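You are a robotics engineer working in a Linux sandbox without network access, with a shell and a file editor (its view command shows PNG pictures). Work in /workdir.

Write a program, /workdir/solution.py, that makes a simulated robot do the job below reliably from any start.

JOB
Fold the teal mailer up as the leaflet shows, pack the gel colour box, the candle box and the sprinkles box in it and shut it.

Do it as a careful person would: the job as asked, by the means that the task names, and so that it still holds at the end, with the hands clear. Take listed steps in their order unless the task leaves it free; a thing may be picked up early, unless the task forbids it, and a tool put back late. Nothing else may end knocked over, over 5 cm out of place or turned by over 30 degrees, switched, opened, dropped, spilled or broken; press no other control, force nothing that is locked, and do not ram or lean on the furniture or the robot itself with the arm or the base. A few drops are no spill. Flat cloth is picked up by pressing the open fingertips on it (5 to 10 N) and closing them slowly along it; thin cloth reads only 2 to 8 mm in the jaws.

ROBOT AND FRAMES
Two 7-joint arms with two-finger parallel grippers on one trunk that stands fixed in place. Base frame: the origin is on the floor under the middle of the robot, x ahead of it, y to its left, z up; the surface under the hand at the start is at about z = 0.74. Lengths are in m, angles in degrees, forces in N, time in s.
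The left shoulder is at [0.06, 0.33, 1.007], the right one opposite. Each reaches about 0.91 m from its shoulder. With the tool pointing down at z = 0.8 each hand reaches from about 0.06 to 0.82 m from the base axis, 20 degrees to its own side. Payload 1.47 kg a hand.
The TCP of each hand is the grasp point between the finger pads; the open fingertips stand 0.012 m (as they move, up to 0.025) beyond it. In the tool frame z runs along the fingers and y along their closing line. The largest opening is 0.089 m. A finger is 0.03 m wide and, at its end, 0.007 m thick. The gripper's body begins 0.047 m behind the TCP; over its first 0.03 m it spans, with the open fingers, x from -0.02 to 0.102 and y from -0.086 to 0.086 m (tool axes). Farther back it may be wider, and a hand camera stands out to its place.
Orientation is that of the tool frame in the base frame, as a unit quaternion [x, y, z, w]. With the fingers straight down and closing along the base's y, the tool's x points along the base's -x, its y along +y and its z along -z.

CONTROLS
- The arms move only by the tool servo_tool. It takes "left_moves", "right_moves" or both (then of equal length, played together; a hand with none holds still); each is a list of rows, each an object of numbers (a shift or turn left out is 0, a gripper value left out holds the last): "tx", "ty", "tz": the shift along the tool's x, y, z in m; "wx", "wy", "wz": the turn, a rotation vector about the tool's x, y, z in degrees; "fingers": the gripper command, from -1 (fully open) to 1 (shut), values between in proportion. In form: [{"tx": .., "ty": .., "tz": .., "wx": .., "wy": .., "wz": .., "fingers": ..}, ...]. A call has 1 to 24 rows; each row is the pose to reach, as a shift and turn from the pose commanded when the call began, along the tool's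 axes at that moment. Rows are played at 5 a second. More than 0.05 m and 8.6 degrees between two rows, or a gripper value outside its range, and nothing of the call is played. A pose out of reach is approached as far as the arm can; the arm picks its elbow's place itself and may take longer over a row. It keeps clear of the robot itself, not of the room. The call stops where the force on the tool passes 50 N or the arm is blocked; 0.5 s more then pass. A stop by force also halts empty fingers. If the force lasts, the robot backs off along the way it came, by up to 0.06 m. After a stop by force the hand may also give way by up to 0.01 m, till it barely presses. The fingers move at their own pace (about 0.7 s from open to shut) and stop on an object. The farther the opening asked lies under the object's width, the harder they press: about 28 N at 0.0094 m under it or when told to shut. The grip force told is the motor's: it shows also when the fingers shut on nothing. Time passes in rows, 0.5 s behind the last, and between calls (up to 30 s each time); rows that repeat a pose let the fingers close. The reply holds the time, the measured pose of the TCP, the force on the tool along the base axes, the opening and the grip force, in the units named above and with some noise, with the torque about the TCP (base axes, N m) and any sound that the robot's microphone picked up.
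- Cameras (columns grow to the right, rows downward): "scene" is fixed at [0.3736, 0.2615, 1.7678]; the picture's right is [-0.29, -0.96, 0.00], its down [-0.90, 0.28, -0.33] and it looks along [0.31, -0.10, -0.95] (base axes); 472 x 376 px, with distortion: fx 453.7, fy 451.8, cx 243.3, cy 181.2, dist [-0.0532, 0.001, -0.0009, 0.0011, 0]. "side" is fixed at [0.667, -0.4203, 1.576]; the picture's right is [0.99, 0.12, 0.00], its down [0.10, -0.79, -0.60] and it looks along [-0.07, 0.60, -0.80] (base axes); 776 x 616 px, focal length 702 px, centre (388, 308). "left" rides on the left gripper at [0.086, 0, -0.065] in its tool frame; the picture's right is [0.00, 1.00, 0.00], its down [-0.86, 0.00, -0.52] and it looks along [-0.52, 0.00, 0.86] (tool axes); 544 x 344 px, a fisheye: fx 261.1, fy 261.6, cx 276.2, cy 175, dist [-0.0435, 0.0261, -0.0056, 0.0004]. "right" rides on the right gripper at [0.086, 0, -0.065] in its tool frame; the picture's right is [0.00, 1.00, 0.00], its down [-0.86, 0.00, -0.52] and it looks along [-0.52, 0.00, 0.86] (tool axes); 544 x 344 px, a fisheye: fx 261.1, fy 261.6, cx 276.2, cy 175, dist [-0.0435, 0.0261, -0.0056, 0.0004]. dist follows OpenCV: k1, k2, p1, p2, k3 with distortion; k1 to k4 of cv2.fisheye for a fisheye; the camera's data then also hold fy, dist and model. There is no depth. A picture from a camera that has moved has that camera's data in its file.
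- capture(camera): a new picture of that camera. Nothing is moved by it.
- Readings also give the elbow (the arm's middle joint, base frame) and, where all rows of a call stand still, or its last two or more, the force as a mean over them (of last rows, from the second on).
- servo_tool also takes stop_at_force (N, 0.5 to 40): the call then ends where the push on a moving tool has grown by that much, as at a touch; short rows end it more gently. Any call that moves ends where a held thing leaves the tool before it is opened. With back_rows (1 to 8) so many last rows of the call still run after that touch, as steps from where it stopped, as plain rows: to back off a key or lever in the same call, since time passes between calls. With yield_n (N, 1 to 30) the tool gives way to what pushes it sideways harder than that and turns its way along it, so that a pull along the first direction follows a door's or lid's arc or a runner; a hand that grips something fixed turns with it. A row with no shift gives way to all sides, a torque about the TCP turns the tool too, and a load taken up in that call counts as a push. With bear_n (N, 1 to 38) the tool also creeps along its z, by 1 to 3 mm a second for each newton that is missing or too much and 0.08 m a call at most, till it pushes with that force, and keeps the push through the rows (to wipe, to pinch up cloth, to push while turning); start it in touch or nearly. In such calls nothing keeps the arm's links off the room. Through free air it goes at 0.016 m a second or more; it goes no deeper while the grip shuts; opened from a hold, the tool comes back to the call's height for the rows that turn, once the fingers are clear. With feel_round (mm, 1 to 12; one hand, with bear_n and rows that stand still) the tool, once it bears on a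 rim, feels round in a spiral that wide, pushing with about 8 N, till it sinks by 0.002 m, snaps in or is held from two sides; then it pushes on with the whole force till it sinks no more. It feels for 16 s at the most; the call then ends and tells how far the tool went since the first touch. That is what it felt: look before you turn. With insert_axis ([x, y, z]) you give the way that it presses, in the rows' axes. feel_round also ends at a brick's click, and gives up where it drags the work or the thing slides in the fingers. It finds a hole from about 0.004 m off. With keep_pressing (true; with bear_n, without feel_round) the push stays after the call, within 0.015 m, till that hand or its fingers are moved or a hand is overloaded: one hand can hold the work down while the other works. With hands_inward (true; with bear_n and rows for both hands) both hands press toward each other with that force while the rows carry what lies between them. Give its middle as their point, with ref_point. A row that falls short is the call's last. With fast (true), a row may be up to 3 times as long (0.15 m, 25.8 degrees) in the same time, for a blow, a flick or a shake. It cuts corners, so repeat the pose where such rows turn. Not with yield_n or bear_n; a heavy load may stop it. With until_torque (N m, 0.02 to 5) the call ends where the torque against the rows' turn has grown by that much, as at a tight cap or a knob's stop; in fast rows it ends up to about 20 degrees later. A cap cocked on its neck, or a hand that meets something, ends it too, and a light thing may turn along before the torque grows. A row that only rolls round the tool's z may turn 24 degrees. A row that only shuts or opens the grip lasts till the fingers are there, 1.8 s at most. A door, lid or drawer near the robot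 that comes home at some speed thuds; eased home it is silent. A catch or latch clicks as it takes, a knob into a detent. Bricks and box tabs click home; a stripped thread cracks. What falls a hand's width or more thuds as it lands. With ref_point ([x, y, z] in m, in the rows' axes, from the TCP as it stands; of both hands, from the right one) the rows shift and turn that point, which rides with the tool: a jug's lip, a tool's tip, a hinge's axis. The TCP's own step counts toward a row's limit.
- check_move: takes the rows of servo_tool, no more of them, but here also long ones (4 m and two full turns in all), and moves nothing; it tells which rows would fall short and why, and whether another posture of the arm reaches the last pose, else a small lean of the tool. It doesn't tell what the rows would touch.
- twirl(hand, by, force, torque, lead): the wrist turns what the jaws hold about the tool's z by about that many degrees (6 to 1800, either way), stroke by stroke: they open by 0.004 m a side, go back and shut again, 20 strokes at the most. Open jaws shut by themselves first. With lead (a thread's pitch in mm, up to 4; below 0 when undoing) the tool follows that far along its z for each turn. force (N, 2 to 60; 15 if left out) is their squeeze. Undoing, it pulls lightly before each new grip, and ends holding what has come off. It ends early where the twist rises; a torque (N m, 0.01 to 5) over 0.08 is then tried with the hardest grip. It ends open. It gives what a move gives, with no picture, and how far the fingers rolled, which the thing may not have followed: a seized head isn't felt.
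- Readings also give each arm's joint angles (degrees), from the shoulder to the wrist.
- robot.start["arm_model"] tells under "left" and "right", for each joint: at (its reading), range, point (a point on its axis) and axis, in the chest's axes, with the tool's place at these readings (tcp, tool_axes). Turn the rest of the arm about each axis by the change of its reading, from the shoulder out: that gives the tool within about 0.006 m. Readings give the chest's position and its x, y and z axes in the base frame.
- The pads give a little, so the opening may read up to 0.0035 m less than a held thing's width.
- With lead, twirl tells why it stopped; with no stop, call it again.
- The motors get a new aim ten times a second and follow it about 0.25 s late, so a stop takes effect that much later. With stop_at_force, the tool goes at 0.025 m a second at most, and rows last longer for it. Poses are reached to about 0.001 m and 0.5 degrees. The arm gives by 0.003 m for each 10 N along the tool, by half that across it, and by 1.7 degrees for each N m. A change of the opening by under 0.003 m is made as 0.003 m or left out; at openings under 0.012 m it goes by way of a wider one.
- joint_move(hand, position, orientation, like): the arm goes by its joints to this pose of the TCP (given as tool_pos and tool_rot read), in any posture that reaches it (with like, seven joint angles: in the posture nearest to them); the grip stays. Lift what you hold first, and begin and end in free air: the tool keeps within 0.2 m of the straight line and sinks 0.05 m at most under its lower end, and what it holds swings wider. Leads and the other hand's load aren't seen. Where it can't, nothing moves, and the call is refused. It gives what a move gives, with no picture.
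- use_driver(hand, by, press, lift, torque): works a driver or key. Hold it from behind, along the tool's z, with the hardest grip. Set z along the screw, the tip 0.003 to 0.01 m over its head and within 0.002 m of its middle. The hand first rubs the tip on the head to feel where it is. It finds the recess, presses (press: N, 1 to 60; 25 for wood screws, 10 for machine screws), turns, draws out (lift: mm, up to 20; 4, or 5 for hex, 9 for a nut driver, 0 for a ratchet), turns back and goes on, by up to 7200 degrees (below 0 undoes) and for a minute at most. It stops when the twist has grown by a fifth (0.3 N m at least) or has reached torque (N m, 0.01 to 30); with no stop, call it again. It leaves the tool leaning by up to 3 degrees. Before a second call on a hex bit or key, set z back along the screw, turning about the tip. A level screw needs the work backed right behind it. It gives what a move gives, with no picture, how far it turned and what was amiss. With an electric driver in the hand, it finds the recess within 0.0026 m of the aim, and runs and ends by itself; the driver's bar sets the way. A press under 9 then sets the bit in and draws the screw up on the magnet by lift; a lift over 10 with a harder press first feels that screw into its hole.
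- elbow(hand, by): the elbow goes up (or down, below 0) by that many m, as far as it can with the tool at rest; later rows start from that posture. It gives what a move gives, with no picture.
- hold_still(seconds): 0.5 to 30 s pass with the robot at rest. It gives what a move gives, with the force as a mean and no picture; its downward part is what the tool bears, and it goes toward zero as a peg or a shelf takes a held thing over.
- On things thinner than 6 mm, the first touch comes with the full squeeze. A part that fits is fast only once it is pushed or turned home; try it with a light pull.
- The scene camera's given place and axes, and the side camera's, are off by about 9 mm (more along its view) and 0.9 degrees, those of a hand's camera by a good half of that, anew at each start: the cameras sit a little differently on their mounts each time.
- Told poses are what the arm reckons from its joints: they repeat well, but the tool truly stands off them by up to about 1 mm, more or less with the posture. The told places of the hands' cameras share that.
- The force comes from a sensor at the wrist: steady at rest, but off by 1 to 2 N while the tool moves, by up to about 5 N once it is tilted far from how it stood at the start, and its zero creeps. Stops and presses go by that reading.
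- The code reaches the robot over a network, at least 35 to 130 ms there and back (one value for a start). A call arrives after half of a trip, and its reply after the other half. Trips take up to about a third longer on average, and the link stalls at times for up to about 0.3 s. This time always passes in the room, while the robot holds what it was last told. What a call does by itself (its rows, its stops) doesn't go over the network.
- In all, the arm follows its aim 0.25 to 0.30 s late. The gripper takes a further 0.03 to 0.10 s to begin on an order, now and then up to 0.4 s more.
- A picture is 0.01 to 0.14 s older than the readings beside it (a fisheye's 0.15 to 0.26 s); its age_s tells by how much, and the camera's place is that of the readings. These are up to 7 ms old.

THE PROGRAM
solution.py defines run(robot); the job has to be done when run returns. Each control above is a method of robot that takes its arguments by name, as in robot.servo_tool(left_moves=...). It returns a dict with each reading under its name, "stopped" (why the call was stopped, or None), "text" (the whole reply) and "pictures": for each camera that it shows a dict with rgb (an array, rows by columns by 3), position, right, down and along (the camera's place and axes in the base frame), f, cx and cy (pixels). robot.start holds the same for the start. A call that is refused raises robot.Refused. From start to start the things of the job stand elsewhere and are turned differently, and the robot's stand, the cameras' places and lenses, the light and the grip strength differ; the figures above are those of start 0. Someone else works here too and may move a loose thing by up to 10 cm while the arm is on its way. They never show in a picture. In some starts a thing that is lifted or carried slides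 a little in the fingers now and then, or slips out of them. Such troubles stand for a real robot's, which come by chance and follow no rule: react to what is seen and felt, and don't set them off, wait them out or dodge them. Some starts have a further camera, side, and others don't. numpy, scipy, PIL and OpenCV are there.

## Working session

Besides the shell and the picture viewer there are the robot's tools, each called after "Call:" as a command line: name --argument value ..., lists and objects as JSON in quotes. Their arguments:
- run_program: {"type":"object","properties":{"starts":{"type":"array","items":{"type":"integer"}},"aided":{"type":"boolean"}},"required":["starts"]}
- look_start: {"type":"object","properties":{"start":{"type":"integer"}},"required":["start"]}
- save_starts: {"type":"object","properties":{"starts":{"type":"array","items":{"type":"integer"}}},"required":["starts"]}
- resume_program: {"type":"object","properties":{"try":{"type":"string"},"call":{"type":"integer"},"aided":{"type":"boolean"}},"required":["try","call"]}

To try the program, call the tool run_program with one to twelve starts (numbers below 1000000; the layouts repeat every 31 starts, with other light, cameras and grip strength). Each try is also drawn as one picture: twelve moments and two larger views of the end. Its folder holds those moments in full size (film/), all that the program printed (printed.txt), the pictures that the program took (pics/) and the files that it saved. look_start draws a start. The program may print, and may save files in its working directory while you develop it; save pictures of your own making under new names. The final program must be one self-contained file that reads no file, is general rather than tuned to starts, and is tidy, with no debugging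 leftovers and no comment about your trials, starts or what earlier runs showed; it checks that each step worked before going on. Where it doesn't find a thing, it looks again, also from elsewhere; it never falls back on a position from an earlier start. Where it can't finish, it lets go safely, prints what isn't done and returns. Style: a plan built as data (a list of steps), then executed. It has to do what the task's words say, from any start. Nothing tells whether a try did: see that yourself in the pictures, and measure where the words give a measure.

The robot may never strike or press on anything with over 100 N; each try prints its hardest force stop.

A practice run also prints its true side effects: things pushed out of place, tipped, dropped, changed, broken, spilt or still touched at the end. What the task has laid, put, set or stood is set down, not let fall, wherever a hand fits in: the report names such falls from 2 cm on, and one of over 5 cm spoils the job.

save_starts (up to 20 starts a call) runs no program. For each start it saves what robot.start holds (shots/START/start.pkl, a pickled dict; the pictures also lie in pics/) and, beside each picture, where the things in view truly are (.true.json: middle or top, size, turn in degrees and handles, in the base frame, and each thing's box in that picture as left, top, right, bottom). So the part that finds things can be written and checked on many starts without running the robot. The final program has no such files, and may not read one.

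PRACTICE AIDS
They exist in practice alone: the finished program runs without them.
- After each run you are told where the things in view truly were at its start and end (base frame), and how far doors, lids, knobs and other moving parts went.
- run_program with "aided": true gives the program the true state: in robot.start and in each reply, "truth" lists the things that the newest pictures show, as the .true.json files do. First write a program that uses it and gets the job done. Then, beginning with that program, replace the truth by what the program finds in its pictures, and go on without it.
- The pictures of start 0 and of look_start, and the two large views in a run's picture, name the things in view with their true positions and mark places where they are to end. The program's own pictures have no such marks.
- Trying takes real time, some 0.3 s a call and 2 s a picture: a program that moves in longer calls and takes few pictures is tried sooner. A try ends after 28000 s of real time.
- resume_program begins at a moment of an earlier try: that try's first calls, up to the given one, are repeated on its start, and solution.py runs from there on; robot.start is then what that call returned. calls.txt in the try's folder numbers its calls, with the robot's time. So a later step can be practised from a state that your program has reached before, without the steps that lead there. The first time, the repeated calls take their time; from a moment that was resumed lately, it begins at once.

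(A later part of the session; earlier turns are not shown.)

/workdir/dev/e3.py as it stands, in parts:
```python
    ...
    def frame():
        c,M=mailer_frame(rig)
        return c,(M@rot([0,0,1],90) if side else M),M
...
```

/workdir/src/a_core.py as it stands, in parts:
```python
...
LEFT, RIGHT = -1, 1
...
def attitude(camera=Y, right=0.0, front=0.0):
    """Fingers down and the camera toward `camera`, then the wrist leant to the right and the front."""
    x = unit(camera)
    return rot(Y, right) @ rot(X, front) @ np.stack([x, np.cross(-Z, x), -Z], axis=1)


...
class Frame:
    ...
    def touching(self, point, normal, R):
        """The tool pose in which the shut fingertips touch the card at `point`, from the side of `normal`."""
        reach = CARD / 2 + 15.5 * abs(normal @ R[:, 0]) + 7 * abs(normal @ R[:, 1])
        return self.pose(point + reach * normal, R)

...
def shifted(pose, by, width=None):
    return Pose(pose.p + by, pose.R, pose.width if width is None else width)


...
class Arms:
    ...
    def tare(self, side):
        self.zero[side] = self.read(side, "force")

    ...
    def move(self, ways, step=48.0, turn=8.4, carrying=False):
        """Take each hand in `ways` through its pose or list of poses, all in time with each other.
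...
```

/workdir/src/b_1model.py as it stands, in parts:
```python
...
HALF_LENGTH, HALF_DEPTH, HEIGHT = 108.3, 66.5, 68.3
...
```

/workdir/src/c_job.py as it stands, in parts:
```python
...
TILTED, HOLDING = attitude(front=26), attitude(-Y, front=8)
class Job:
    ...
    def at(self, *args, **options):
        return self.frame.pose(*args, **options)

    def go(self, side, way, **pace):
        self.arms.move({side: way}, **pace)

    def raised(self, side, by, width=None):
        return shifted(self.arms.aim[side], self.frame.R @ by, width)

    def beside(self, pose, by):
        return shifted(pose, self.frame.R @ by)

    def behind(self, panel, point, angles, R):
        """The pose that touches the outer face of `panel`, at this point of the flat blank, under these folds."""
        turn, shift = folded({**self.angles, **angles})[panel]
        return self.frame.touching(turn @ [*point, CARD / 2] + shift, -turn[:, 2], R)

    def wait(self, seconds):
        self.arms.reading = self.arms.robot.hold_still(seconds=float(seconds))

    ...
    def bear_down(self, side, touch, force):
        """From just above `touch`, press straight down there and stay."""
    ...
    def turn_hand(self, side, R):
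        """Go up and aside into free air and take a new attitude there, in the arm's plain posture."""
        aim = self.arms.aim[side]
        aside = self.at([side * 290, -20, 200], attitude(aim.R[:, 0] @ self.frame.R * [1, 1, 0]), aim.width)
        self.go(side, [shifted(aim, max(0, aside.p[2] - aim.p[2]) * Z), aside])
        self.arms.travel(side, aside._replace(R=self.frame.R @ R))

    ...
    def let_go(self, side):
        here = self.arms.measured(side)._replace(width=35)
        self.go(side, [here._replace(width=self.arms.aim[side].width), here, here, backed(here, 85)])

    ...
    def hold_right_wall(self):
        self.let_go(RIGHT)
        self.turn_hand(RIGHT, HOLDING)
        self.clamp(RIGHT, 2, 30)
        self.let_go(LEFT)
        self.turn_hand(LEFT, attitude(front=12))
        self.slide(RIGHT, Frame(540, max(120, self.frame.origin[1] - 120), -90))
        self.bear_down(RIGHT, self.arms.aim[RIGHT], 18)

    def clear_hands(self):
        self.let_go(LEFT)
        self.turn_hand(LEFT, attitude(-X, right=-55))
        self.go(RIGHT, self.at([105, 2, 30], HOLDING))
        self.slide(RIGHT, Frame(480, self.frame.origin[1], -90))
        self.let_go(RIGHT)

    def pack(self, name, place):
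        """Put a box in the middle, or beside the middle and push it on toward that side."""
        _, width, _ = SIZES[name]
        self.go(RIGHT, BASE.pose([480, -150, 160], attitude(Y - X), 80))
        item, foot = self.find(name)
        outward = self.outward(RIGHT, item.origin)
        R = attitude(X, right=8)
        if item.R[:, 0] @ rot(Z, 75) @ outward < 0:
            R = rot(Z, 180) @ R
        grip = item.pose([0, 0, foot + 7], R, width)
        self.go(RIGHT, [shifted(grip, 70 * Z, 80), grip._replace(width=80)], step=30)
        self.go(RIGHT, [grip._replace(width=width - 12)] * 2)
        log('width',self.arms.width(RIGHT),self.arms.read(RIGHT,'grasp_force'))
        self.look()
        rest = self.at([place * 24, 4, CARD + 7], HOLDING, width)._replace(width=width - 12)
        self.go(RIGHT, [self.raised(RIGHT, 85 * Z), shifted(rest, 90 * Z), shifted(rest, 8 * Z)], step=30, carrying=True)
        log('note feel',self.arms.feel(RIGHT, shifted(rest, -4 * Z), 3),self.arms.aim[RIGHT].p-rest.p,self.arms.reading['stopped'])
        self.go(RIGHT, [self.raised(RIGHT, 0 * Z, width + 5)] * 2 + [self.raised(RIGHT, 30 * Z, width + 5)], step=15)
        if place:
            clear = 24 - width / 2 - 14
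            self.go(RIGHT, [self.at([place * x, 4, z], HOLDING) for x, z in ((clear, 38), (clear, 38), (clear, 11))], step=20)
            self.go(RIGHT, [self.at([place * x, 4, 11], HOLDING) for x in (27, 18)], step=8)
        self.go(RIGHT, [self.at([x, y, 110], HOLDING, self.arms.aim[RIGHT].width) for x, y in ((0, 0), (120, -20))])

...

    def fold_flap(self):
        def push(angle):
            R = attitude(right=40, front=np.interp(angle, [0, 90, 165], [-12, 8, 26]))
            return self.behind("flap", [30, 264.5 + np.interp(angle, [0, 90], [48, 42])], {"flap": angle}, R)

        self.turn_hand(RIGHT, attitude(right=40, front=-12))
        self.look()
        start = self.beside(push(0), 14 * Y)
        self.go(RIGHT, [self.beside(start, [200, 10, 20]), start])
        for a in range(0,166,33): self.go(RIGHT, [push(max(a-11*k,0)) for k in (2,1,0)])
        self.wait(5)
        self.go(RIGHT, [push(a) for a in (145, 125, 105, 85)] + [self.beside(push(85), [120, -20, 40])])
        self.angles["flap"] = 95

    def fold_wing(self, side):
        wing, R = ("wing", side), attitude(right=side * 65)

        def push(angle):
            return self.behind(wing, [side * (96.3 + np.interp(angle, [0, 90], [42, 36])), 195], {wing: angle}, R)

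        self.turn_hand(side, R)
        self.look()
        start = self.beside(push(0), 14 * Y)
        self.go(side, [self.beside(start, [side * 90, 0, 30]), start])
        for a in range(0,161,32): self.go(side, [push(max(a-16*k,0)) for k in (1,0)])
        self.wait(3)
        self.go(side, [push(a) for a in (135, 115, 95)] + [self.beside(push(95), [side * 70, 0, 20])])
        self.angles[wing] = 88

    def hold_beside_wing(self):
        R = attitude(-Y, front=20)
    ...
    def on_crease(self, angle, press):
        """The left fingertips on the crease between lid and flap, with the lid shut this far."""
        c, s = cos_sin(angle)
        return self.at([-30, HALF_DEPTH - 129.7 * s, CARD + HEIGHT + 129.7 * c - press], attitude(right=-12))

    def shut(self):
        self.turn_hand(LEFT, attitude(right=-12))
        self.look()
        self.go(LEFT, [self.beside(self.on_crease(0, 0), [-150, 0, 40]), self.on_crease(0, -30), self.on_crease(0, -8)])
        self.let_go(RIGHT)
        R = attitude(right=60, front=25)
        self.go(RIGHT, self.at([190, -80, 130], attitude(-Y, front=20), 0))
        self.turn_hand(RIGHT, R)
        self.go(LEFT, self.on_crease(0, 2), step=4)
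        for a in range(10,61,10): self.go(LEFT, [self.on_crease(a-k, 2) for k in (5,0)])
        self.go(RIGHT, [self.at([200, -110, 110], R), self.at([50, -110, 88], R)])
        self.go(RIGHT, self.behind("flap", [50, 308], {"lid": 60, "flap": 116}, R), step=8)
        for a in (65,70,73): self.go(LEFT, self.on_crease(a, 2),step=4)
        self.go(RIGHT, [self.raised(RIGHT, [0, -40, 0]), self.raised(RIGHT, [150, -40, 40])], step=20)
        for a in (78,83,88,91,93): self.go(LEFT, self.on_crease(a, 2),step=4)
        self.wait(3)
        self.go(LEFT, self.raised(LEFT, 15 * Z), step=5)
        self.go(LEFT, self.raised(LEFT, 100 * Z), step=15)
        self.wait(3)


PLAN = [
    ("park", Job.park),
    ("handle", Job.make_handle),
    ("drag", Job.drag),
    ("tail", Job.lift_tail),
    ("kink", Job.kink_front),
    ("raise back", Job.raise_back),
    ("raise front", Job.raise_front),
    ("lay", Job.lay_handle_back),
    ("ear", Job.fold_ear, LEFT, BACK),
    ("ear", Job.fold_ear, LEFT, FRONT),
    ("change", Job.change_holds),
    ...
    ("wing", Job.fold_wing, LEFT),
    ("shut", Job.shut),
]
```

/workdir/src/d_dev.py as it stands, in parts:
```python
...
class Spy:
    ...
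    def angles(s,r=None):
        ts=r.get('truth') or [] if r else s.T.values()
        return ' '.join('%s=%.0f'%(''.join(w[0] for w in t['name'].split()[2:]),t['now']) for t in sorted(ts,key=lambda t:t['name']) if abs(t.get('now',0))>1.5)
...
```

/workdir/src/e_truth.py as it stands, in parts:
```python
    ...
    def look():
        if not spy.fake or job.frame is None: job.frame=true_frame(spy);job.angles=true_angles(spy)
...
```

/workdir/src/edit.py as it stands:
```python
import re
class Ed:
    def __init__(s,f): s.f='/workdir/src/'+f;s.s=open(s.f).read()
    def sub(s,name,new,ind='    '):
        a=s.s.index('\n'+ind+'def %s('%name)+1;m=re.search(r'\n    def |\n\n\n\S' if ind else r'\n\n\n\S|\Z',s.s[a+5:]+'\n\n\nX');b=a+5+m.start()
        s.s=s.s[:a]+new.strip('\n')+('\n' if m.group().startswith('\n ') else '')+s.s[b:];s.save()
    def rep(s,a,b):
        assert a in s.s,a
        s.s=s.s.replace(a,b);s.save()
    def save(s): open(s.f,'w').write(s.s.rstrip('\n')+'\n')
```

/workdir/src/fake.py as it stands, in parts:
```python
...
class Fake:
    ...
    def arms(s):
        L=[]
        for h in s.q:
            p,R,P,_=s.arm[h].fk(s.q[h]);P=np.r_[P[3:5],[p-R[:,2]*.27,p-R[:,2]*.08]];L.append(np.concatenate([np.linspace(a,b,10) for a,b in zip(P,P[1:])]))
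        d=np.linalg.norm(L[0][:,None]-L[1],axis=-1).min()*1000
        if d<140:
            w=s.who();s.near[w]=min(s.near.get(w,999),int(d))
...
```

Call:
resume_program --try "039_start14" --call 95 --aided true

```text
start 14: the program ran to its end; ended at 520 s after 163 calls; force stops 0; side effects: none; picture: runs/043_start14/film.png
truly, at the start (base frame, m): teal mailer middle [0.506, 0.13, 0.741], turned -87.0 degrees; gel colour box middle [0.45, -0.387, 0.757], turned 148.0 degrees; teal mailer inside top [0.51, 0.13, 0.743], turned -87.0 degrees; candle box middle [0.552, -0.234, 0.757], turned 149.0 degrees; sprinkles box middle [0.501, -0.31, 0.758], turned 142.0 degrees; black slate board middle [0.501, -0.31, 0.744], turned 146.0 degrees; teal mailer front wall middle [0.406, 0.124, 0.741], turned to 0.0 degrees (shut 90.0, open 0.0); teal mailer right front ear middle [0.415, -0.011, 0.741], turned to -0.0 degrees (shut 90.0, open 0.0); teal mailer right outer wall middle [0.515, -0.012, 0.741], turned to 0.0 degrees (shut 90.0, open 0.0); teal mailer back wall middle [0.607, 0.136, 0.741], turned to -0.0 degrees (shut 90.0, open 0.0); teal mailer left front ear middle [0.399, 0.259, 0.741], turned to -0.0 degrees (shut 90.0, open 0.0); teal mailer right wall top middle [0.517, -0.05, 0.741], turned to 0.0 degrees (shut 90.0, open 0.0); teal mailer left outer wall middle [0.498, 0.272, 0.741], turned to 0.0 degrees (shut 90.0, open 0.0); teal mailer right back ear middle [0.613, 0.001, 0.741], turned to 0.0 degrees (shut 90.0, open 0.0); teal mailer right inner wall middle [0.519, -0.086, 0.741], turned to 0.0 degrees (shut 90.0, open 0.0); teal mailer left wall top middle [0.495, 0.309, 0.741], turned to 0.0 degrees (shut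 90.0, open 0.0)
truly, at the end (base frame, m): teal mailer middle [0.498, 0.131, 0.741], turned -83.0 degrees; gel colour box middle [0.493, 0.195, 0.752], turned -173.0 degrees; sprinkles box middle [0.502, 0.131, 0.753], turned -173.0 degrees; teal mailer tuck flap middle [0.423, 0.122, 0.869], turned to 46.9 degrees (shut 90.0, open 0.0); teal mailer lid middle [0.507, 0.132, 0.843], turned to 57.5 degrees (shut 90.0, open 0.0); teal mailer left lid wing middle [0.481, 0.227, 0.822], turned to 88.4 degrees (shut 90.0, open 0.0); teal mailer left wall top middle [0.485, 0.235, 0.809], turned to 90.7 degrees (shut 90.0, open 0.0); teal mailer front wall middle [0.432, 0.123, 0.775], turned to 90.9 degrees (shut 90.0, open 0.0); teal mailer left front ear middle [0.449, 0.231, 0.774], turned to 89.6 degrees (shut 90.0, open 0.0); teal mailer right front ear middle [0.475, 0.022, 0.774], turned to 89.6 degrees (shut 90.0, open 0.0); teal mailer right lid wing middle [0.505, 0.033, 0.822], turned to 88.4 degrees (shut 90.0, open 0.0); teal mailer right wall top middle [0.51, 0.027, 0.81], turned to 76.4 degrees (shut 90.0, open 0.0); teal mailer left inner wall middle [0.485, 0.232, 0.776], turned to 88.7 degrees (shut 90.0, open 0.0); teal mailer left outer wall middle [0.484, 0.239, 0.776], turned to 89.6 degrees (shut 90.0, open 0.0); teal mailer right outer wall middle [0.511, 0.023, 0.776], turned to 89.8 degrees (shut 90.0, open 0.0); teal mailer right inner wall middle [0.51, 0.03, 0.778], turned to 102.9 degrees (shut 90.0, open 0.0)
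truly, parts that move: teal mailer front wall turns from 90 (shut) to 0 (open) degrees: 0 at the start, 0 to 91.1 on the way, 90.9 at the end; teal mailer right front ear turns from 90 (shut) to 0 (open) degrees: -0 at the start, -0 to 90 on the way, 89.6 at the end; teal mailer right outer wall turns from 90 (shut) to 0 (open) degrees: 0 at the start, 0 to 90.5 on the way, 89.8 at the end; teal mailer back wall turns from 90 (shut) to 0 (open) degrees: -0 at the start, -0 to 91.1 on the way, 91.1 at the end; teal mailer left front ear turns from 90 (shut) to 0 (open) degrees: -0 at the start, -0 to 90.2 on the way, 89.6 at the end; teal mailer right wall top turns from 90 (shut) to 0 (open) degrees: 0 at the start, 0 to 80.2 on the way, 76.4 at the end; teal mailer left outer wall turns from 90 (shut) to 0 (open) degrees: 0 at the start, 0 to 90.4 on the way, 89.6 at the end; teal mailer right back ear turns from 90 (shut) to 0 (open) degrees: 0 at the start, 0 to 91.4 on the way, 89.6 at the end
```

```bash
cd /workdir/src; ./sm 1
```

```text
/workdir/runs/043_start14/

 14 pull 95 width 3.0 25.5 bw=89 fw=85 lbe=90 lfe=90 liw=19 lwt=4 rbe=90 rfe=89 riw=29 rwt=4 
 15 raise side 109 bw=89 fw=86 lbe=90 lfe=90 liw=19 lwt=4 rbe=90 rfe=90 riw=66 row=90 rwt=16 
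 16 roll 116 note tab [101.4 3. ] [ 90.4 149.2 269.6] w 9.5 6 note tab [101.8 2.8] [ 90.3 151.2 269.9] w 9.1 5 note tab [101.9 2.1] [ 90. 157.8 270. ] w 9.5 6 note tab [101.9 0.7] [ 89.7 169.9 270. ] w 9.5 6 bw=89 fw=86 
 17 hold wall 123 width 9.5 27.6 bw=89 fw=88 lbe=88 lfe=88 liw=19 lwt=4 rbe=90 rfe=90 riw=101 row=90 rwt=79 
 18 raise side 135 bw=89 fw=88 lbe=90 lfe=90 liw=66 low=90 lwt=17 rbe=90 rfe=90 riw=101 row=90 rwt=79 
 19 roll 142 note tab [101.7 0.7] [ 89.7 170.3 269.9] w 9.5 4 bw=89 fw=88 lbe=90 lfe=90 liw=100 low=90 lwt=81 rbe=90 rfe=90 riw=101 row=90 rwt=79 
 20 clear 146 bw=89 fw=89 lbe=90 lfe=90 liw=100 low=90 lwt=80 rbe=90 rfe=90 riw=101 row=90 rwt=78 
 21 pack 153 width 50.2 27.4 note feel True [0.3 0.6 2.6] stopped in row 4 (right hand): the force on the tool changed by as much as was asked; the commanded pose now lies on the row's line, as far along as the tool got 
 22 pack 164 width 45.199999999999996 27.7 note feel True [-0.4 0.2 1.1] stopped in row 4 (right hand): the force on the tool changed by as much as was asked; the commanded pose now lies on the row's line, as far along a
 23 pack 174 width 52.1 28.0 note feel True [-0.1 -0.5 3.2] stopped in row 4 (right hand): the force on the tool changed by as much as was asked; the commanded pose now lies on the row's line, as far along as the tool go
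 24 pinch lid 183 width 2.7 25.1 bw=89 fw=89 lbe=90 lfe=90 liw=100 low=90 lwt=80 rbe=90 rfe=90 riw=101 row=90 rwt=78 
 25 flap 185 bw=90 fw=89 lbe=90 lfe=90 liw=100 low=90 lwt=80 rbe=90 rfe=90 riw=101 row=90 rwt=78 tf=84 
 26 wing 197 bw=90 fw=89 lbe=90 lfe=90 liw=100 low=90 lwt=79 rbe=90 rfe=90 riw=101 rlw=86 row=90 rwt=78 tf=84 
 27 hold 209 width 9.5 28.1 bw=90 fw=90 lbe=90 lfe=90 liw=100 low=90 lwt=79 rbe=90 rfe=90 riw=102 rlw=86 row=90 rwt=78 tf=84 
 28 wing 216 bw=90 fw=90 lbe=90 lfe=90 liw=100 llw=80 low=90 lwt=79 l=-2 rbe=90 rfe=90 riw=102 rlw=86 row=90 rwt=78 tf=84 
 29 shut 228 bw=91 fw=91 lbe=90 lfe=90 liw=89 llw=88 low=90 lwt=91 l=58 rbe=90 rfe=90 riw=103 rlw=88 row=90 rwt=76 tf=47 

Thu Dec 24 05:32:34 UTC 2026
```

```bash
cd /workdir/src; ./lg 043_start14 184 260 120 | sed 's/ t[0-9]* / /' | grep -v "turn_hand\|note"
```

```text
#184 pinch_lid:3 m484,127,742/-86/0 L 0,0,0 R 0,0,0
width 2.7 25.1
#188 fold_flap:8 L 0,0,0 R 1,1,-1
#189 fold_flap:9 L -1,0,0 R 1,2,0
#190 fold_flap:9 m479,128,741/-89/0 tf=15 L 0,-5,0 R 2,6,0
#191 fold_flap:9 m479,129,741/-89/0 tf=52 L -1,-4,0 R 1,4,3
#192 fold_flap:9 m481,129,741/-88/0 tf=91 L -1,-3,0 R 2,2,3
#193 fold_flap:9 m482,129,741/-87/0 tf=112 L -2,-1,0 R 3,0,8
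#194 fold_flap:9 m484,128,743/-86/2 bw=89 l=2 tf=143 L -1,4,0 R 4,-7,13
#195 W fold_flap:10 m484,127,743/-85/1 L -1,3,0 R 3,-7,12
#196 fold_flap:11 m484,127,742/-86/0 bw=90 tf=84 l=0 L -1,0,0 R 2,1,-1
#200 fold_wing:9 m484,128,742/-86/0 L 0,0,0 R 2,2,-1
#201 fold_wing:10 L 0,0,0 R 2,1,0
#202 fold_wing:10 m478,129,742/-89/0 llw=2 rlw=14 L 0,-3,0 R 2,4,-1
#203 fold_wing:10 m478,131,742/-89/0 rlw=50 L -1,-3,0 R 3,4,0
#204 fold_wing:10 m479,131,742/-89/0 rlw=87 L -2,-2,0 R 4,2,0
#205 fold_wing:10 m481,135,742/-88/0 lwt=79 rlw=108 L -6,-2,0 R 9,2,0
#206 fold_wing:10 m486,132,742/-86/0 rlw=151 llw=0 L -3,1,0 R 4,0,-1
#207 W fold_wing:11 m487,131,742/-86/0 rlw=152 L -3,1,0 R 4,0,-1
#208 fold_wing:12 m485,128,742/-86/0 rlw=86 L 0,0,0 R 1,1,0
#212 hold_beside_wing:3 m485,128,742/-86/0 L 0,0,0 R 0,0,0
#213 clamp:2 fw=90 L 1,0,0 R 0,-1,0
#214 clamp:6 m484,128,742/-86/0 riw=102 L -1,0,0 R 2,-1,0
width 9.5 28.1
#215 let_go:2 m484,128,741/-86/0 L 0,0,0 R 1,-1,0
#219 fold_wing:9 m484,128,741/-86/0 L 0,0,0 R 0,-1,0
#220 fold_wing:10 L 0,0,0 R 0,-1,0
#221 fold_wing:10 m481,129,742/-85/0 llw=12 L -1,2,0 R 1,-3,0
#222 fold_wing:10 m483,128,743/-85/1 llw=47 L -2,2,-1 R 3,-3,0
#223 fold_wing:10 m484,127,743/-86/1 llw=86 L -2,1,0 R 3,-2,0
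#224 fold_wing:10 m486,125,744/-87/1 llw=103 L -7,2,1 R 6,-3,1
#225 fold_wing:10 m488,125,742/-87/0 llw=141 l=-2 L -3,-1,0 R 3,0,0
#226 W fold_wing:11 m488,126,742/-87/0 L -2,-1,0 R 2,0,0
#227 fold_wing:12 m485,129,742/-86/0 llw=80 L 0,0,0 R 0,-1,0
#231 shut:3 L 0,0,0 R 1,-1,0
#232 let_go:2 m484,128,741/-86/0 rwt=77 L 0,0,0 R 0,-1,0
#233 shut:6 L 0,0,0 R 0,-1,0
#236 shut:8 tf=92 L -1,-1,3 R 2,0,0
#237 shut:9 bw=91 l=6 tf=88 L -1,0,4 R 2,0,0
#238 shut:9 l=15 L -1,0,6 R 2,0,0
#239 shut:9 liw=96 llw=82 lwt=85 l=24 L -1,2,8 R 2,0,0
#240 shut:9 m488,129,741/-87/0 liw=88 llw=87 lwt=91 l=37 rlw=88 tf=86 L -1,-2,5 R 2,0,-1
#241 shut:9 m488,128,741/-87/0 llw=88 l=48 tf=84 L -1,-2,4 R 2,0,0
#242 shut:9 l=59 L 0,0,2 R 2,0,-1
#243 shut:10 L 0,-1,2 R 2,0,0
#244 shut:11 m497,131,741/-83/0 l=60 tf=98 L 0,0,1 R 2,-1,0
#245 shut:12 llw=89 l=64 rlw=89 tf=93 L 0,1,2 R 2,-1,0
#246 shut:12 l=69 tf=88 L 0,1,2 R 2,-1,0
#247 shut:12 l=73 rwt=76 tf=84 L -1,0,2 R 2,0,0
#248 shut:13 liw=89 L -1,0,1 R 2,1,0
#249 shut:14 l=78 tf=83 L 0,0,1 R 2,0,0
#250 shut:14 l=82 tf=74 L -1,0,2 R 1,0,0
#251 shut:14 fw=91 l=86 tf=60 L -3,-2,9 R 2,0,0
#252 shut:14 l=87 tf=49 L -4,-5,18 R 1,0,0
#253 shut:14 bw=90 l=88 tf=30 L -6,-8,25 R 2,0,0
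#254 W shut:15 l=89 tf=20 L -5,-7,24 R 1,1,0
#255 shut:16 m498,131,741/-83/0 bw=91 l=86 tf=46 L 0,-1,1 R 1,0,0
#256 shut:17 llw=88 l=58 rlw=88 tf=47 L 0,0,0 R 1,1,0
#257 W shut:18 L 0,0,0 R 1,0,0
```

View /workdir/runs/043_start14/film.png

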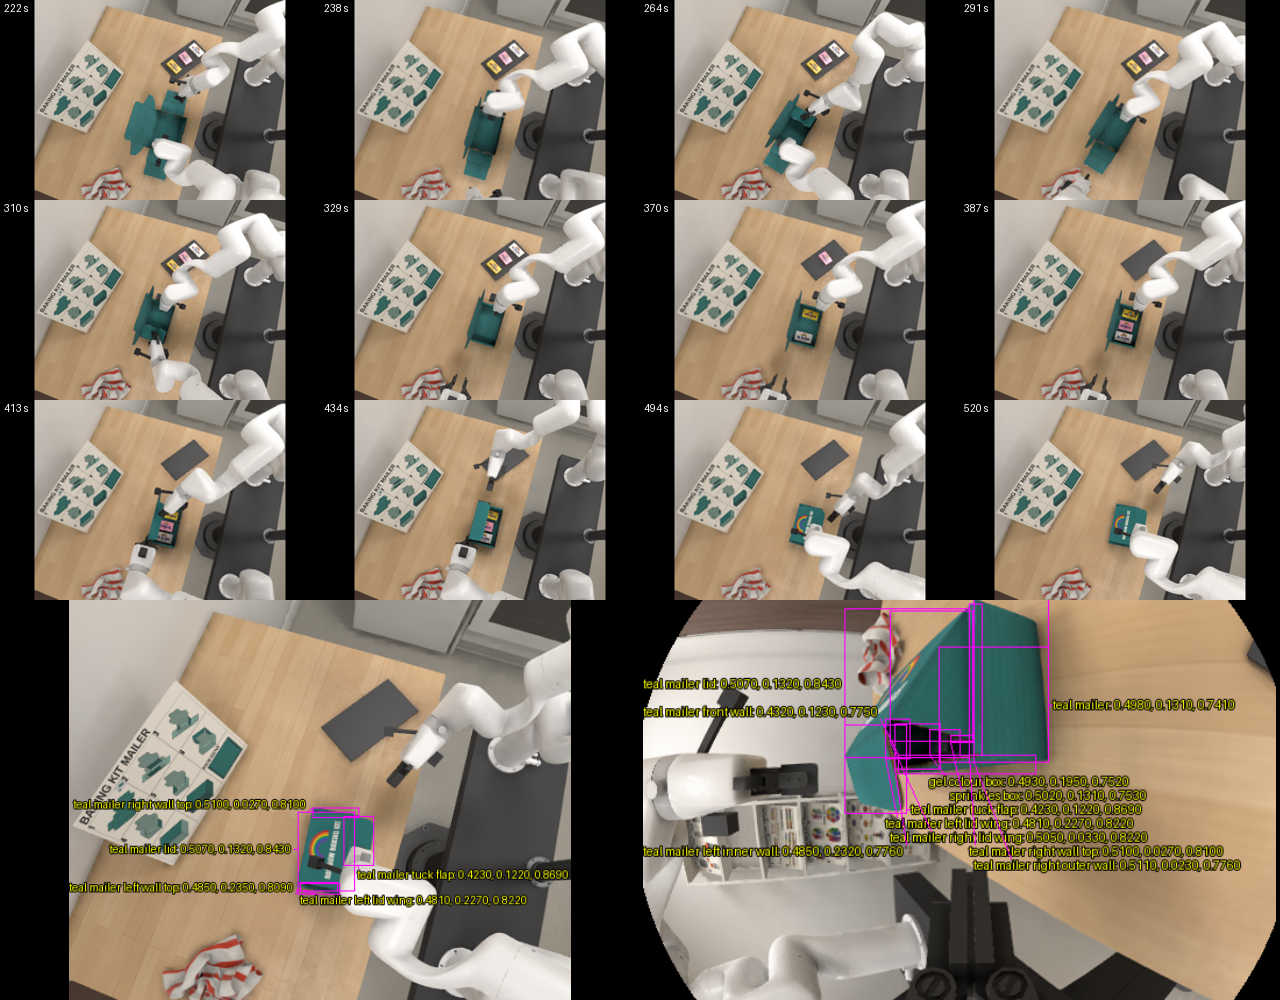

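```bash
cd /workdir/src; ./lg 043_start14 146 183 120 | sed 's/ t[0-9]* / /' | grep " m4\| m5"; cat > /tmp/p.py <<'E'
from edit import Ed
e=Ed('c_job.py')
e.sub('fold_flap','''
    def fold_flap(self):
        def push(angle):
            R = attitude(X, right=15, front=np.interp(angle, [0, 90, 165], [-12, 8, 30]))
            return self.behind("flap", [10, 264.5 + 50], {"flap": angle}, R)

        self.turn_hand(RIGHT, attitude(X, right=15))
        self.look()
        start = self.beside(push(0), 14 * Y)
        self.go(RIGHT, [self.beside(start, [200, 10, 20]), start])
        for a in range(0,181,36): self.go(RIGHT, [push(max(a-12*k,0)) for k in (2,1,0)])
        self.wait(5)
        self.go(RIGHT, [push(a) for a in (160, 140, 120, 100, 85)] + [self.beside(push(85), [120, -20, 40])])
        self.angles["flap"] = 95
''')
e.sub('fold_wing','''
    def fold_wing(self, side):
        wing = "wing", side

        def push(angle):
            R = attitude(side * X, right=side * 60, front=np.interp(angle, [0, 90, 160], [-5, 5, 25]))
            return self.behind(wing, [side * (96.3 + 47), 202], {wing: angle}, R)

        self.look()
        start = self.beside(push(0), 14 * Y)
        self.go(side, [self.beside(start, [side * 90, -40, 40]), self.beside(start, [side * 60, 0, 20]), start])
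        for a in range(0,161,32): self.go(side, [push(max(a-16*k,0)) for k in (1,0)])
        self.wait(3)
        self.go(side, [push(a) for a in (135, 115, 95)] + [self.beside(push(95), [side * 70, 0, 20])])
        self.angles[wing] = 88
''')
e.sub('shut','''
    def shut(self):
        self.turn_hand(LEFT, attitude(right=-12))
        self.look()
        self.go(LEFT, [self.beside(self.on_crease(0, 0), [-150, 0, 40]), self.on_crease(0, -30), self.on_crease(0, -8)])
        self.let_go(RIGHT)
        R = attitude(right=60, front=25)
        self.go(RIGHT, self.at([190, -80, 130], attitude(-Y, front=20), 0))
        self.turn_hand(RIGHT, R)
        self.go(LEFT, self.on_crease(0, 2), step=4)
        self.go(LEFT, [self.on_crease(a, 2) for a in range(5, 56, 5)])

    def tuck(self):
        def press(angle, radius=60):
            return shifted(self.behind("lid", [-15, 134.8 + radius], {"lid": angle}, attitude(right=-12)), -2 * Z)

        R = attitude(right=60, front=25)
        self.look()
        self.go(LEFT, [press(55, 125), press(55)], step=10)
        self.look()
        self.go(RIGHT, [self.at([200, -110, 110], R), self.at([20, -110, 92], R)])
        for a in (55, 60, 65, 70, 74):
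            self.arms.move({LEFT: press(a), RIGHT: self.behind("flap", [20, 264.5 + np.interp(a, [55, 74], [48, 26])], {"lid": a, "flap": np.interp(a, [65, 74], [118, 112])}, R)}, step=8)
        self.go(RIGHT, [self.raised(RIGHT, [0, -40, 0]), self.raised(RIGHT, [150, -40, 40])], step=20)
        self.go(LEFT, press(76, 115), step=10)
        for a in (80,84,88,90,92): self.go(LEFT, press(a, 112),step=4)
        self.wait(3)
        self.go(LEFT, self.raised(LEFT, 15 * Z), step=5)
        self.go(LEFT, self.raised(LEFT, 100 * Z), step=15)
        self.wait(3)
        self.wait(10)
''')
e.rep('''    ("shut", Job.shut),
''','''    ("shut", Job.shut),
    ("tuck", Job.tuck),
''')
e.rep('''    def clear_hands(self):''','''    def press_top(self, side):
        """Press the rolled edge of a side wall flat, so that its tabs sit deep in their slots."""
        self.let_go(side)
        touch = self.frame.touching([side * 102, 0, HEIGHT + 1], Z, self.frame.R.T @ self.arms.aim[side].R)
        self.go(side, [shifted(touch, 12 * Z)] * 2)
        self.arms.tare(side)
        self.bear_down(side, touch, 14)
        self.go(side, shifted(touch, 20 * Z))

    def clear_hands(self):''')
e.rep('''        self.let_go(LEFT)
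        self.turn_hand(LEFT, attitude(-X, right=-55))''','''        self.press_top(LEFT)
        self.turn_hand(LEFT, attitude(-X, right=-55))''')
e.rep('''        self.let_go(RIGHT)
        self.turn_hand(RIGHT, HOLDING)''','''        self.press_top(RIGHT)
        self.turn_hand(RIGHT, HOLDING)''')
E
PYTHONPATH=. python3 /tmp/p.py; ./rs 043_start14 185 25 None;  export FROM="043_start14 185"; TRAY="(484,127,-86)" CLEAR=1 python3 fake.py 14 | sed 's/F\/[^ ]*//g' | grep -v "[lr] *$" | cut -c1-150
```

```text
#150 clear_hands:3 m539,120,742/-90/1 L 0,0,0 R 0,-1,0
#151 slide:2 m479,120,742/-90/1 L 0,0,0 R 0,-1,0
#152 let_go:2 m479,120,741/-90/0 rwt=78 L 0,0,0 R 0,-1,0
#168 pack:15 m484,127,741/-86/0 L 0,0,0 R 0,-1,0
 call 3 fold_flap ('r', 14, [30, 58, 15, 25, 6, 99, 124])
14 time 127 calls 63 ('l', [-26, -14, 1, 106, 3, 32, 10], [0, 27, 22, 146, 99, 81, 78]) ('r', [-2, -11, -1, 22, -44, 17, -162], [40, 58, 23, 162, 155,
9 fold_flap:9 r knuckle/flap=-1  knuckle/lid=4 body/flap=-0
11 fold_flap:11 r knuckle/flap=6
16 fold_wing:10 r knuckle/wing+=5
17 fold_wing:10 r knuckle/wing+=5
18 fold_wing:10 r knuckle/wing+=1
20 fold_wing:12 r knuckle/wing+=4
26 let_go:2 l   body/wing-=4
31 fold_wing:10 l knuckle/wing-=5
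32 fold_wing:10 l knuckle/wing-=5
33 fold_wing:10 l knuckle/wing-=1
35 fold_wing:12 l knuckle/wing-=5
45 tuck:6 l knuckle/flap=-1 body/flap=-1 
47 tuck:10 l knuckle/flap=-1 body/flap=-1
48 tuck:10 l knuckle/flap=-1 body/flap=-1
49 tuck:10 l knuckle/flap=-1 body/flap=-1
50 tuck:10 l knuckle/flap=-1 body/flap=-1
51 tuck:10 l knuckle/flap=2 body/flap=-1
53 tuck:12 l knuckle/flap=-1 body/flap=-1 camera/lid=-1 camera/flap=-1
54 tuck:13 l camera/lid=1 camera/flap=-1
55 tuck:13 l camera/lid=-0 camera/flap=-1
56 tuck:13 l camera/lid=-1 camera/flap=-1 
57 tuck:13 l  camera/lid=-1 camera/flap=-1
58 tuck:13 l  camera/lid=-1 camera/flap=-1
60 tuck:15 l  camera/lid=-1 camera/flap=-1
61 tuck:16 l camera/lid=-1 camera/flap=-1
```

Call:
resume_program --try "043_start14" --call 185 --aided true

```text
start 14: the program ran to its end; ended at 403 s after 4 calls; force stops 0; side effects: prize box lid is still touched; prize box left dust is still touched; picture: runs/044_start14/film.png
truly, at the start (base frame, m): teal mailer middle [0.506, 0.13, 0.741], turned -87.0 degrees; gel colour box middle [0.45, -0.387, 0.757], turned 148.0 degrees; teal mailer inside top [0.51, 0.13, 0.743], turned -87.0 degrees; candle box middle [0.552, -0.234, 0.757], turned 149.0 degrees; sprinkles box middle [0.501, -0.31, 0.758], turned 142.0 degrees; black slate board middle [0.501, -0.31, 0.744], turned 146.0 degrees; teal mailer front wall middle [0.406, 0.124, 0.741], turned to 0.0 degrees (shut 90.0, open 0.0); teal mailer right front ear middle [0.415, -0.011, 0.741], turned to -0.0 degrees (shut 90.0, open 0.0); teal mailer right outer wall middle [0.515, -0.012, 0.741], turned to 0.0 degrees (shut 90.0, open 0.0); teal mailer back wall middle [0.607, 0.136, 0.741], turned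 to -0.0 degrees (shut 90.0, open 0.0); teal mailer left front ear middle [0.399, 0.259, 0.741], turned to -0.0 degrees (shut 90.0, open 0.0); teal mailer right wall top middle [0.517, -0.05, 0.741], turned to 0.0 degrees (shut 90.0, open 0.0); teal mailer left outer wall middle [0.498, 0.272, 0.741], turned to 0.0 degrees (shut 90.0, open 0.0); teal mailer right back ear middle [0.613, 0.001, 0.741], turned to 0.0 degrees (shut 90.0, open 0.0); teal mailer right inner wall middle [0.519, -0.086, 0.741], turned to 0.0 degrees (shut 90.0, open 0.0); teal mailer left wall top middle [0.495, 0.309, 0.741], turned to 0.0 degrees (shut 90.0, open 0.0)
truly, at the end (base frame, m): teal mailer middle [0.484, 0.127, 0.742], turned -86.0 degrees; gel colour box middle [0.482, 0.19, 0.752], turned -176.0 degrees; teal mailer inside top [0.488, 0.127, 0.743], turned -86.0 degrees; candle box middle [0.482, 0.058, 0.753], turned -180.0 degrees; sprinkles box middle [0.488, 0.127, 0.753], turned -176.0 degrees; teal mailer left lid wing middle [0.543, 0.253, 0.876], turned to 0.0 degrees (shut 90.0, open 0.0); teal mailer tuck flap middle [0.551, 0.131, 0.97], turned to -0.8 degrees (shut 90.0, open 0.0); teal mailer lid middle [0.551, 0.131, 0.874], turned to 0.1 degrees (shut 90.0, open 0.0); teal mailer left wall top middle [0.477, 0.232, 0.81], turned to 79.6 degrees (shut 90.0, open 0.0); teal mailer left back ear middle [0.514, 0.234, 0.774], turned to 89.6 degrees (shut 90.0, open 0.0); teal mailer left inner wall middle [0.477, 0.228, 0.777], turned to 99.7 degrees (shut 90.0, open 0.0); teal mailer left outer wall middle [0.477, 0.235, 0.776], turned to 89.7 degrees (shut 90.0, open 0.0); teal mailer right lid wing middle [0.558, 0.009, 0.876], turned to -0.1 degrees (shut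 90.0, open 0.0); teal mailer back wall middle [0.55, 0.131, 0.776], turned to 89.8 degrees (shut 90.0, open 0.0); teal mailer left front ear middle [0.44, 0.229, 0.775], turned to 89.6 degrees (shut 90.0, open 0.0); teal mailer front wall middle [0.417, 0.123, 0.775], turned to 89.4 degrees (shut 90.0, open 0.0)
truly, parts that move: teal mailer front wall turns from 90 (shut) to 0 (open) degrees: 0 at the start, 0 to 89.4 on the way, 89.4 at the end; teal mailer right front ear turns from 90 (shut) to 0 (open) degrees: -0 at the start, -0 to 90 on the way, 89.6 at the end; teal mailer right outer wall turns from 90 (shut) to 0 (open) degrees: 0 at the start, 0 to 90.5 on the way, 89.7 at the end; teal mailer back wall turns from 90 (shut) to 0 (open) degrees: -0 at the start, -0 to 89.8 on the way, 89.8 at the end; teal mailer left front ear turns from 90 (shut) to 0 (open) degrees: -0 at the start, -0 to 90.2 on the way, 89.6 at the end; teal mailer right wall top turns from 90 (shut) to 0 (open) degrees: 0 at the start, 0 to 80.2 on the way, 78 at the end; teal mailer left outer wall turns from 90 (shut) to 0 (open) degrees: 0 at the start, 0 to 90.4 on the way, 89.7 at the end; teal mailer right back ear turns from 90 (shut) to 0 (open) degrees: 0 at the start, 0 to 91.4 on the way, 89.6 at the end
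```

```bash
cd /workdir/src; ./lg 044_start14 184 270 120 | sed 's/ t[0-9]* / /' | grep -v "turn_hand\|note"; tail -1 ../runs/044_start14/log.txt
```

```text
#188 fold_flap:8 L -1,0,0 R 1,1,0 right hand out of reach, approached as far as the arm can: row 9 (row 9: the arm 
FAILED a pose is out of reach
```

```bash
cd /workdir/src; cat > /tmp/p.py <<'E'
from edit import Ed
e=Ed('c_job.py')
e.rep("attitude(X, right=15, front=np.interp(angle, [0, 90, 165], [-12, 8, 30]))","attitude(X, right=30, front=np.interp(angle, [0, 90, 165], [-3, 10, 30]))")
e.rep("self.turn_hand(RIGHT, attitude(X, right=15))","self.turn_hand(RIGHT, attitude(X, right=30))")
e.rep('"flap", [10, 264.5 + 50]','"flap", [20, 264.5 + 50]')
e.rep("[self.raised(RIGHT, 85 * Z), shifted(rest, 90 * Z),","[self.raised(RIGHT, 85 * Z), self.at([230, -15, 100], HOLDING, width - 12), shifted(rest, 90 * Z),")
E
PYTHONPATH=. python3 /tmp/p.py; ./rs 043_start14 185 25 None;  export FROM="043_start14 185"; for t in "(484,127,-86)" "(480,175,-90)"; do TRAY=$t python3 fake.py 14; done
```

```text
14 time 126 calls 63 ('l', [-26, -14, 1, 106, 3, 32, 10], [0, 27, 22, 146, 99, 81, 78]) ('r', [1, -11, -1, 74, -44, -3, -162], [41, 32, 23, 162, 155, 69, 115])
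14 time 126 calls 63 ('l', [-30, -15, 0, 96, 0, 35, -1], [-4, 33, 20, 144, 87, 88, 70]) ('r', [15, -17, -12, 71, -40, -1, -155], [58, 33, 21, 158, 173, 62, 141])
```

Call:
resume_program --try "043_start14" --call 185 --aided true

```text
start 14: the program ran to its end; ended at 527 s after 69 calls; force stops 0; side effects: none; picture: runs/045_start14/film.png
truly, at the start (base frame, m): teal mailer middle [0.506, 0.13, 0.741], turned -87.0 degrees; gel colour box middle [0.45, -0.387, 0.757], turned 148.0 degrees; teal mailer inside top [0.51, 0.13, 0.743], turned -87.0 degrees; candle box middle [0.552, -0.234, 0.757], turned 149.0 degrees; sprinkles box middle [0.501, -0.31, 0.758], turned 142.0 degrees; black slate board middle [0.501, -0.31, 0.744], turned 146.0 degrees; teal mailer front wall middle [0.406, 0.124, 0.741], turned to 0.0 degrees (shut 90.0, open 0.0); teal mailer right front ear middle [0.415, -0.011, 0.741], turned to -0.0 degrees (shut 90.0, open 0.0); teal mailer right outer wall middle [0.515, -0.012, 0.741], turned to 0.0 degrees (shut 90.0, open 0.0); teal mailer back wall middle [0.607, 0.136, 0.741], turned to -0.0 degrees (shut 90.0, open 0.0); teal mailer left front ear middle [0.399, 0.259, 0.741], turned to -0.0 degrees (shut 90.0, open 0.0); teal mailer right wall top middle [0.517, -0.05, 0.741], turned to 0.0 degrees (shut 90.0, open 0.0); teal mailer left outer wall middle [0.498, 0.272, 0.741], turned to 0.0 degrees (shut 90.0, open 0.0); teal mailer right back ear middle [0.613, 0.001, 0.741], turned to 0.0 degrees (shut 90.0, open 0.0); teal mailer right inner wall middle [0.519, -0.086, 0.741], turned to 0.0 degrees (shut 90.0, open 0.0); teal mailer left wall top middle [0.495, 0.309, 0.741], turned to 0.0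 degrees (shut 90.0, open 0.0)
truly, at the end (base frame, m): teal mailer middle [0.46, 0.127, 0.741], turned -81.0 degrees; gel colour box middle [0.453, 0.189, 0.752], turned -171.0 degrees; teal mailer inside top [0.464, 0.127, 0.743], turned -81.0 degrees; candle box middle [0.466, 0.056, 0.752], turned -174.0 degrees; sprinkles box middle [0.465, 0.127, 0.753], turned -171.0 degrees; teal mailer lid middle [0.46, 0.127, 0.807], turned to 90.9 degrees (shut 90.0, open 0.0); teal mailer right front ear middle [0.439, 0.017, 0.775], turned to 89.6 degrees (shut 90.0, open 0.0); teal mailer right wall top middle [0.476, 0.023, 0.81], turned to 76.1 degrees (shut 90.0, open 0.0); teal mailer left wall top middle [0.444, 0.231, 0.81], turned to 78.8 degrees (shut 90.0, open 0.0); teal mailer right outer wall middle [0.476, 0.02, 0.776], turned to 89.8 degrees (shut 90.0, open 0.0); teal mailer right inner wall middle [0.475, 0.027, 0.778], turned to 103.1 degrees (shut 90.0, open 0.0); teal mailer front wall middle [0.394, 0.117, 0.775], turned to 89.3 degrees (shut 90.0, open 0.0); teal mailer tuck flap middle [0.397, 0.117, 0.774], turned to 88.7 degrees (shut 90.0, open 0.0); teal mailer left lid wing middle [0.445, 0.223, 0.782], turned to 89.2 degrees (shut 90.0, open 0.0); teal mailer left inner wall middle [0.444, 0.227, 0.777], turned to 100.5 degrees (shut 90.0, open 0.0); teal mailer back wall middle [0.525, 0.137, 0.776], turned to 91.1 degrees (shut 90.0, open 0.0)
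truly, parts that move: teal mailer front wall turns from 90 (shut) to 0 (open) degrees: 0 at the start, 0 to 89.6 on the way, 89.3 at the end; teal mailer right front ear turns from 90 (shut) to 0 (open) degrees: -0 at the start, -0 to 89.9 on the way, 89.6 at the end; teal mailer right outer wall turns from 90 (shut) to 0 (open) degrees: 0 at the start, 0 to 90.3 on the way, 89.8 at the end; teal mailer back wall turns from 90 (shut) to 0 (open) degrees: -0 at the start, -0 to 91.1 on the way, 91.1 at the end; teal mailer left front ear turns from 90 (shut) to 0 (open) degrees: -0 at the start, -0 to -0 on the way, -0 at the end; teal mailer right wall top turns from 90 (shut) to 0 (open) degrees: 0 at the start, 0 to 78 on the way, 76.1 at the end; teal mailer left outer wall turns from 90 (shut) to 0 (open) degrees: 0 at the start, 0 to 89.7 on the way, 89.7 at the end; teal mailer right back ear turns from 90 (shut) to 0 (open) degrees: 0 at the start, 0 to 0 on the way, 0 at the end
```

```bash
cd /workdir/src; ./lg 045_start14 184 270 120 | sed 's/ t[0-9]* / /' | grep -v "turn_hand\|note"; tail -1 ../runs/045_start14/log.txt
```

```text
#188 fold_flap:8 m484,127,742/-86/0 L 0,0,0 R 2,1,0
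#189 fold_flap:9 m484,127,741/-87/0 tf=3 L 0,-1,0 R 1,2,0
#190 fold_flap:9 m479,128,741/-89/0 tf=23 L 0,-5,1 R 2,6,-1
#191 fold_flap:9 tf=58 L 0,-5,1 R 3,5,2
#192 fold_flap:9 m481,128,741/-88/0 row=90 tf=103 L 0,-2,0 R 1,1,4
#193 fold_flap:9 m484,127,742/-87/0 tf=138 L 0,0,0 R 1,-2,3
#194 fold_flap:9 m490,124,753/-80/10 bw=89 llw=-6 l=12 tf=145 L -2,11,-1 R 5,-16,16
#195 W fold_flap:10 m491,124,753/-79/10 L -3,10,-1 R 4,-14,16
#196 fold_flap:11 m485,127,741/-86/0 bw=90 lwt=79 riw=102 tf=86 llw=0 l=0 L -1,0,0 R 1,0,0
#198 fold_wing:9 m484,127,741/-86/0 L 0,0,0 R 2,1,0
#199 fold_wing:10 m484,127,741/-87/0 rlw=3 L 0,0,0 R 2,2,-1
#200 fold_wing:10 m479,128,742/-89/0 llw=2 rfe=90 rlw=19 L 0,-3,0 R 2,4,-1
#201 fold_wing:10 m479,130,742/-89/0 rlw=50 L -1,-3,1 R 3,4,0
#202 fold_wing:10 m481,130,742/-88/0 rlw=94 L -2,-1,0 R 4,2,0
#203 fold_wing:10 m483,128,742/-87/0 rlw=128 llw=0 L -2,0,0 R 4,0,-1
#204 fold_wing:10 m484,127,742/-86/0 rlw=160 L -1,1,0 R 3,-1,0
#205 W fold_wing:11 L -1,0,0 R 2,-1,0
#206 fold_wing:12 m484,127,741/-86/0 rlw=92 L -1,0,0 R 2,1,-1
#210 hold_beside_wing:3 L -1,0,0 R 0,-1,0
#211 clamp:2 m484,127,742/-86/0 L 0,0,1 R 1,-1,0
#212 clamp:6 m484,127,742/-87/0 riw=103 L -1,0,0 R 1,-1,1
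width 9.5 27.7
#213 let_go:2 m484,128,742/-87/0 L 0,0,0 R 0,-1,0
#215 fold_wing:9 L 0,0,0 R 0,-1,0
#216 fold_wing:10 m484,128,741/-87/0 llw=2 L 0,0,0 R 1,-1,1
#217 fold_wing:10 m481,128,742/-85/0 bw=91 llw=13 rlw=91 L -1,2,0 R 1,-4,1
#218 fold_wing:10 m482,127,743/-85/1 llw=44 rlw=92 L -3,2,-1 R 2,-3,0
#219 fold_wing:10 m484,126,743/-86/1 llw=93 l=6 L -3,1,0 R 3,-2,1
#220 fold_wing:10 m485,127,742/-87/0 llw=127 l=0 L -2,-1,0 R 3,-1,1
#221 fold_wing:10 llw=152 l=-3 L -2,-1,0 R 2,-1,1
#222 W fold_wing:11 llw=151 L -1,-1,0 R 1,0,0
#223 fold_wing:12 m484,128,742/-87/0 bw=89 llw=86 L 0,0,0 R 0,-1,0
#227 shut:3 L 0,0,0 R 0,-1,0
#228 let_go:2 m484,128,741/-86/0 rwt=76 L 0,0,0 R 0,-1,0
#229 shut:6 L 0,0,0 R 0,-1,0
#232 shut:8 tf=92 L -1,-1,3 R 1,1,0
#233 shut:9 m489,128,741/-87/0 bw=91 llw=88 l=54 tf=86 L 0,-1,3 R 2,0,0
#235 tuck:6 tf=85 L 0,0,3 R 2,0,0
#236 tuck:8 m488,128,741/-86/0 L -1,0,2 R 2,0,0
#237 tuck:10 l=52 tf=118 L -1,1,4 R 1,-1,-1
#238 tuck:10 l=57 tf=119 L -1,2,4 R 2,-1,-1
#239 tuck:10 l=61 tf=117 L -1,2,4 R 2,-1,0
#240 tuck:10 m487,128,741/-86/0 llw=89 l=67 tf=114 L 0,3,4 R 2,-1,-1
#241 tuck:10 l=71 tf=111 L -1,2,5 R 1,-2,-1
#242 tuck:11 l=73 tf=102 L -1,0,2 R 2,0,0
#243 tuck:12 m460,127,741/-81/0 l=72 L -1,1,1 R 2,0,0
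#244 tuck:13 l=77 tf=100 L 0,0,2 R 2,0,0
#245 tuck:13 l=82 tf=97 L 0,0,2 R 2,0,0
#246 tuck:13 fw=89 l=87 tf=92 L 0,-1,2 R 2,0,0
#247 tuck:13 l=90 rlw=90 tf=90 L 0,0,3 R 1,0,0
#248 tuck:13 l=91 tf=89 L -1,-2,7 R 2,0,0
#249 W tuck:14 L -1,-2,7 R 2,1,0
#250 tuck:15 L 0,0,0 R 2,1,0
#251 tuck:16 L 0,0,0 R 2,1,0
#252 W tuck:17 L 0,0,0 R 2,0,0
#253 W tuck:18 L 0,0,0 R 2,1,0
    bw=91 fw=89 liw=100 llw=89 low=90 lwt=79 l=91 rfe=90 riw=103 rlw=90 row=90 rwt=76 tf=89
```

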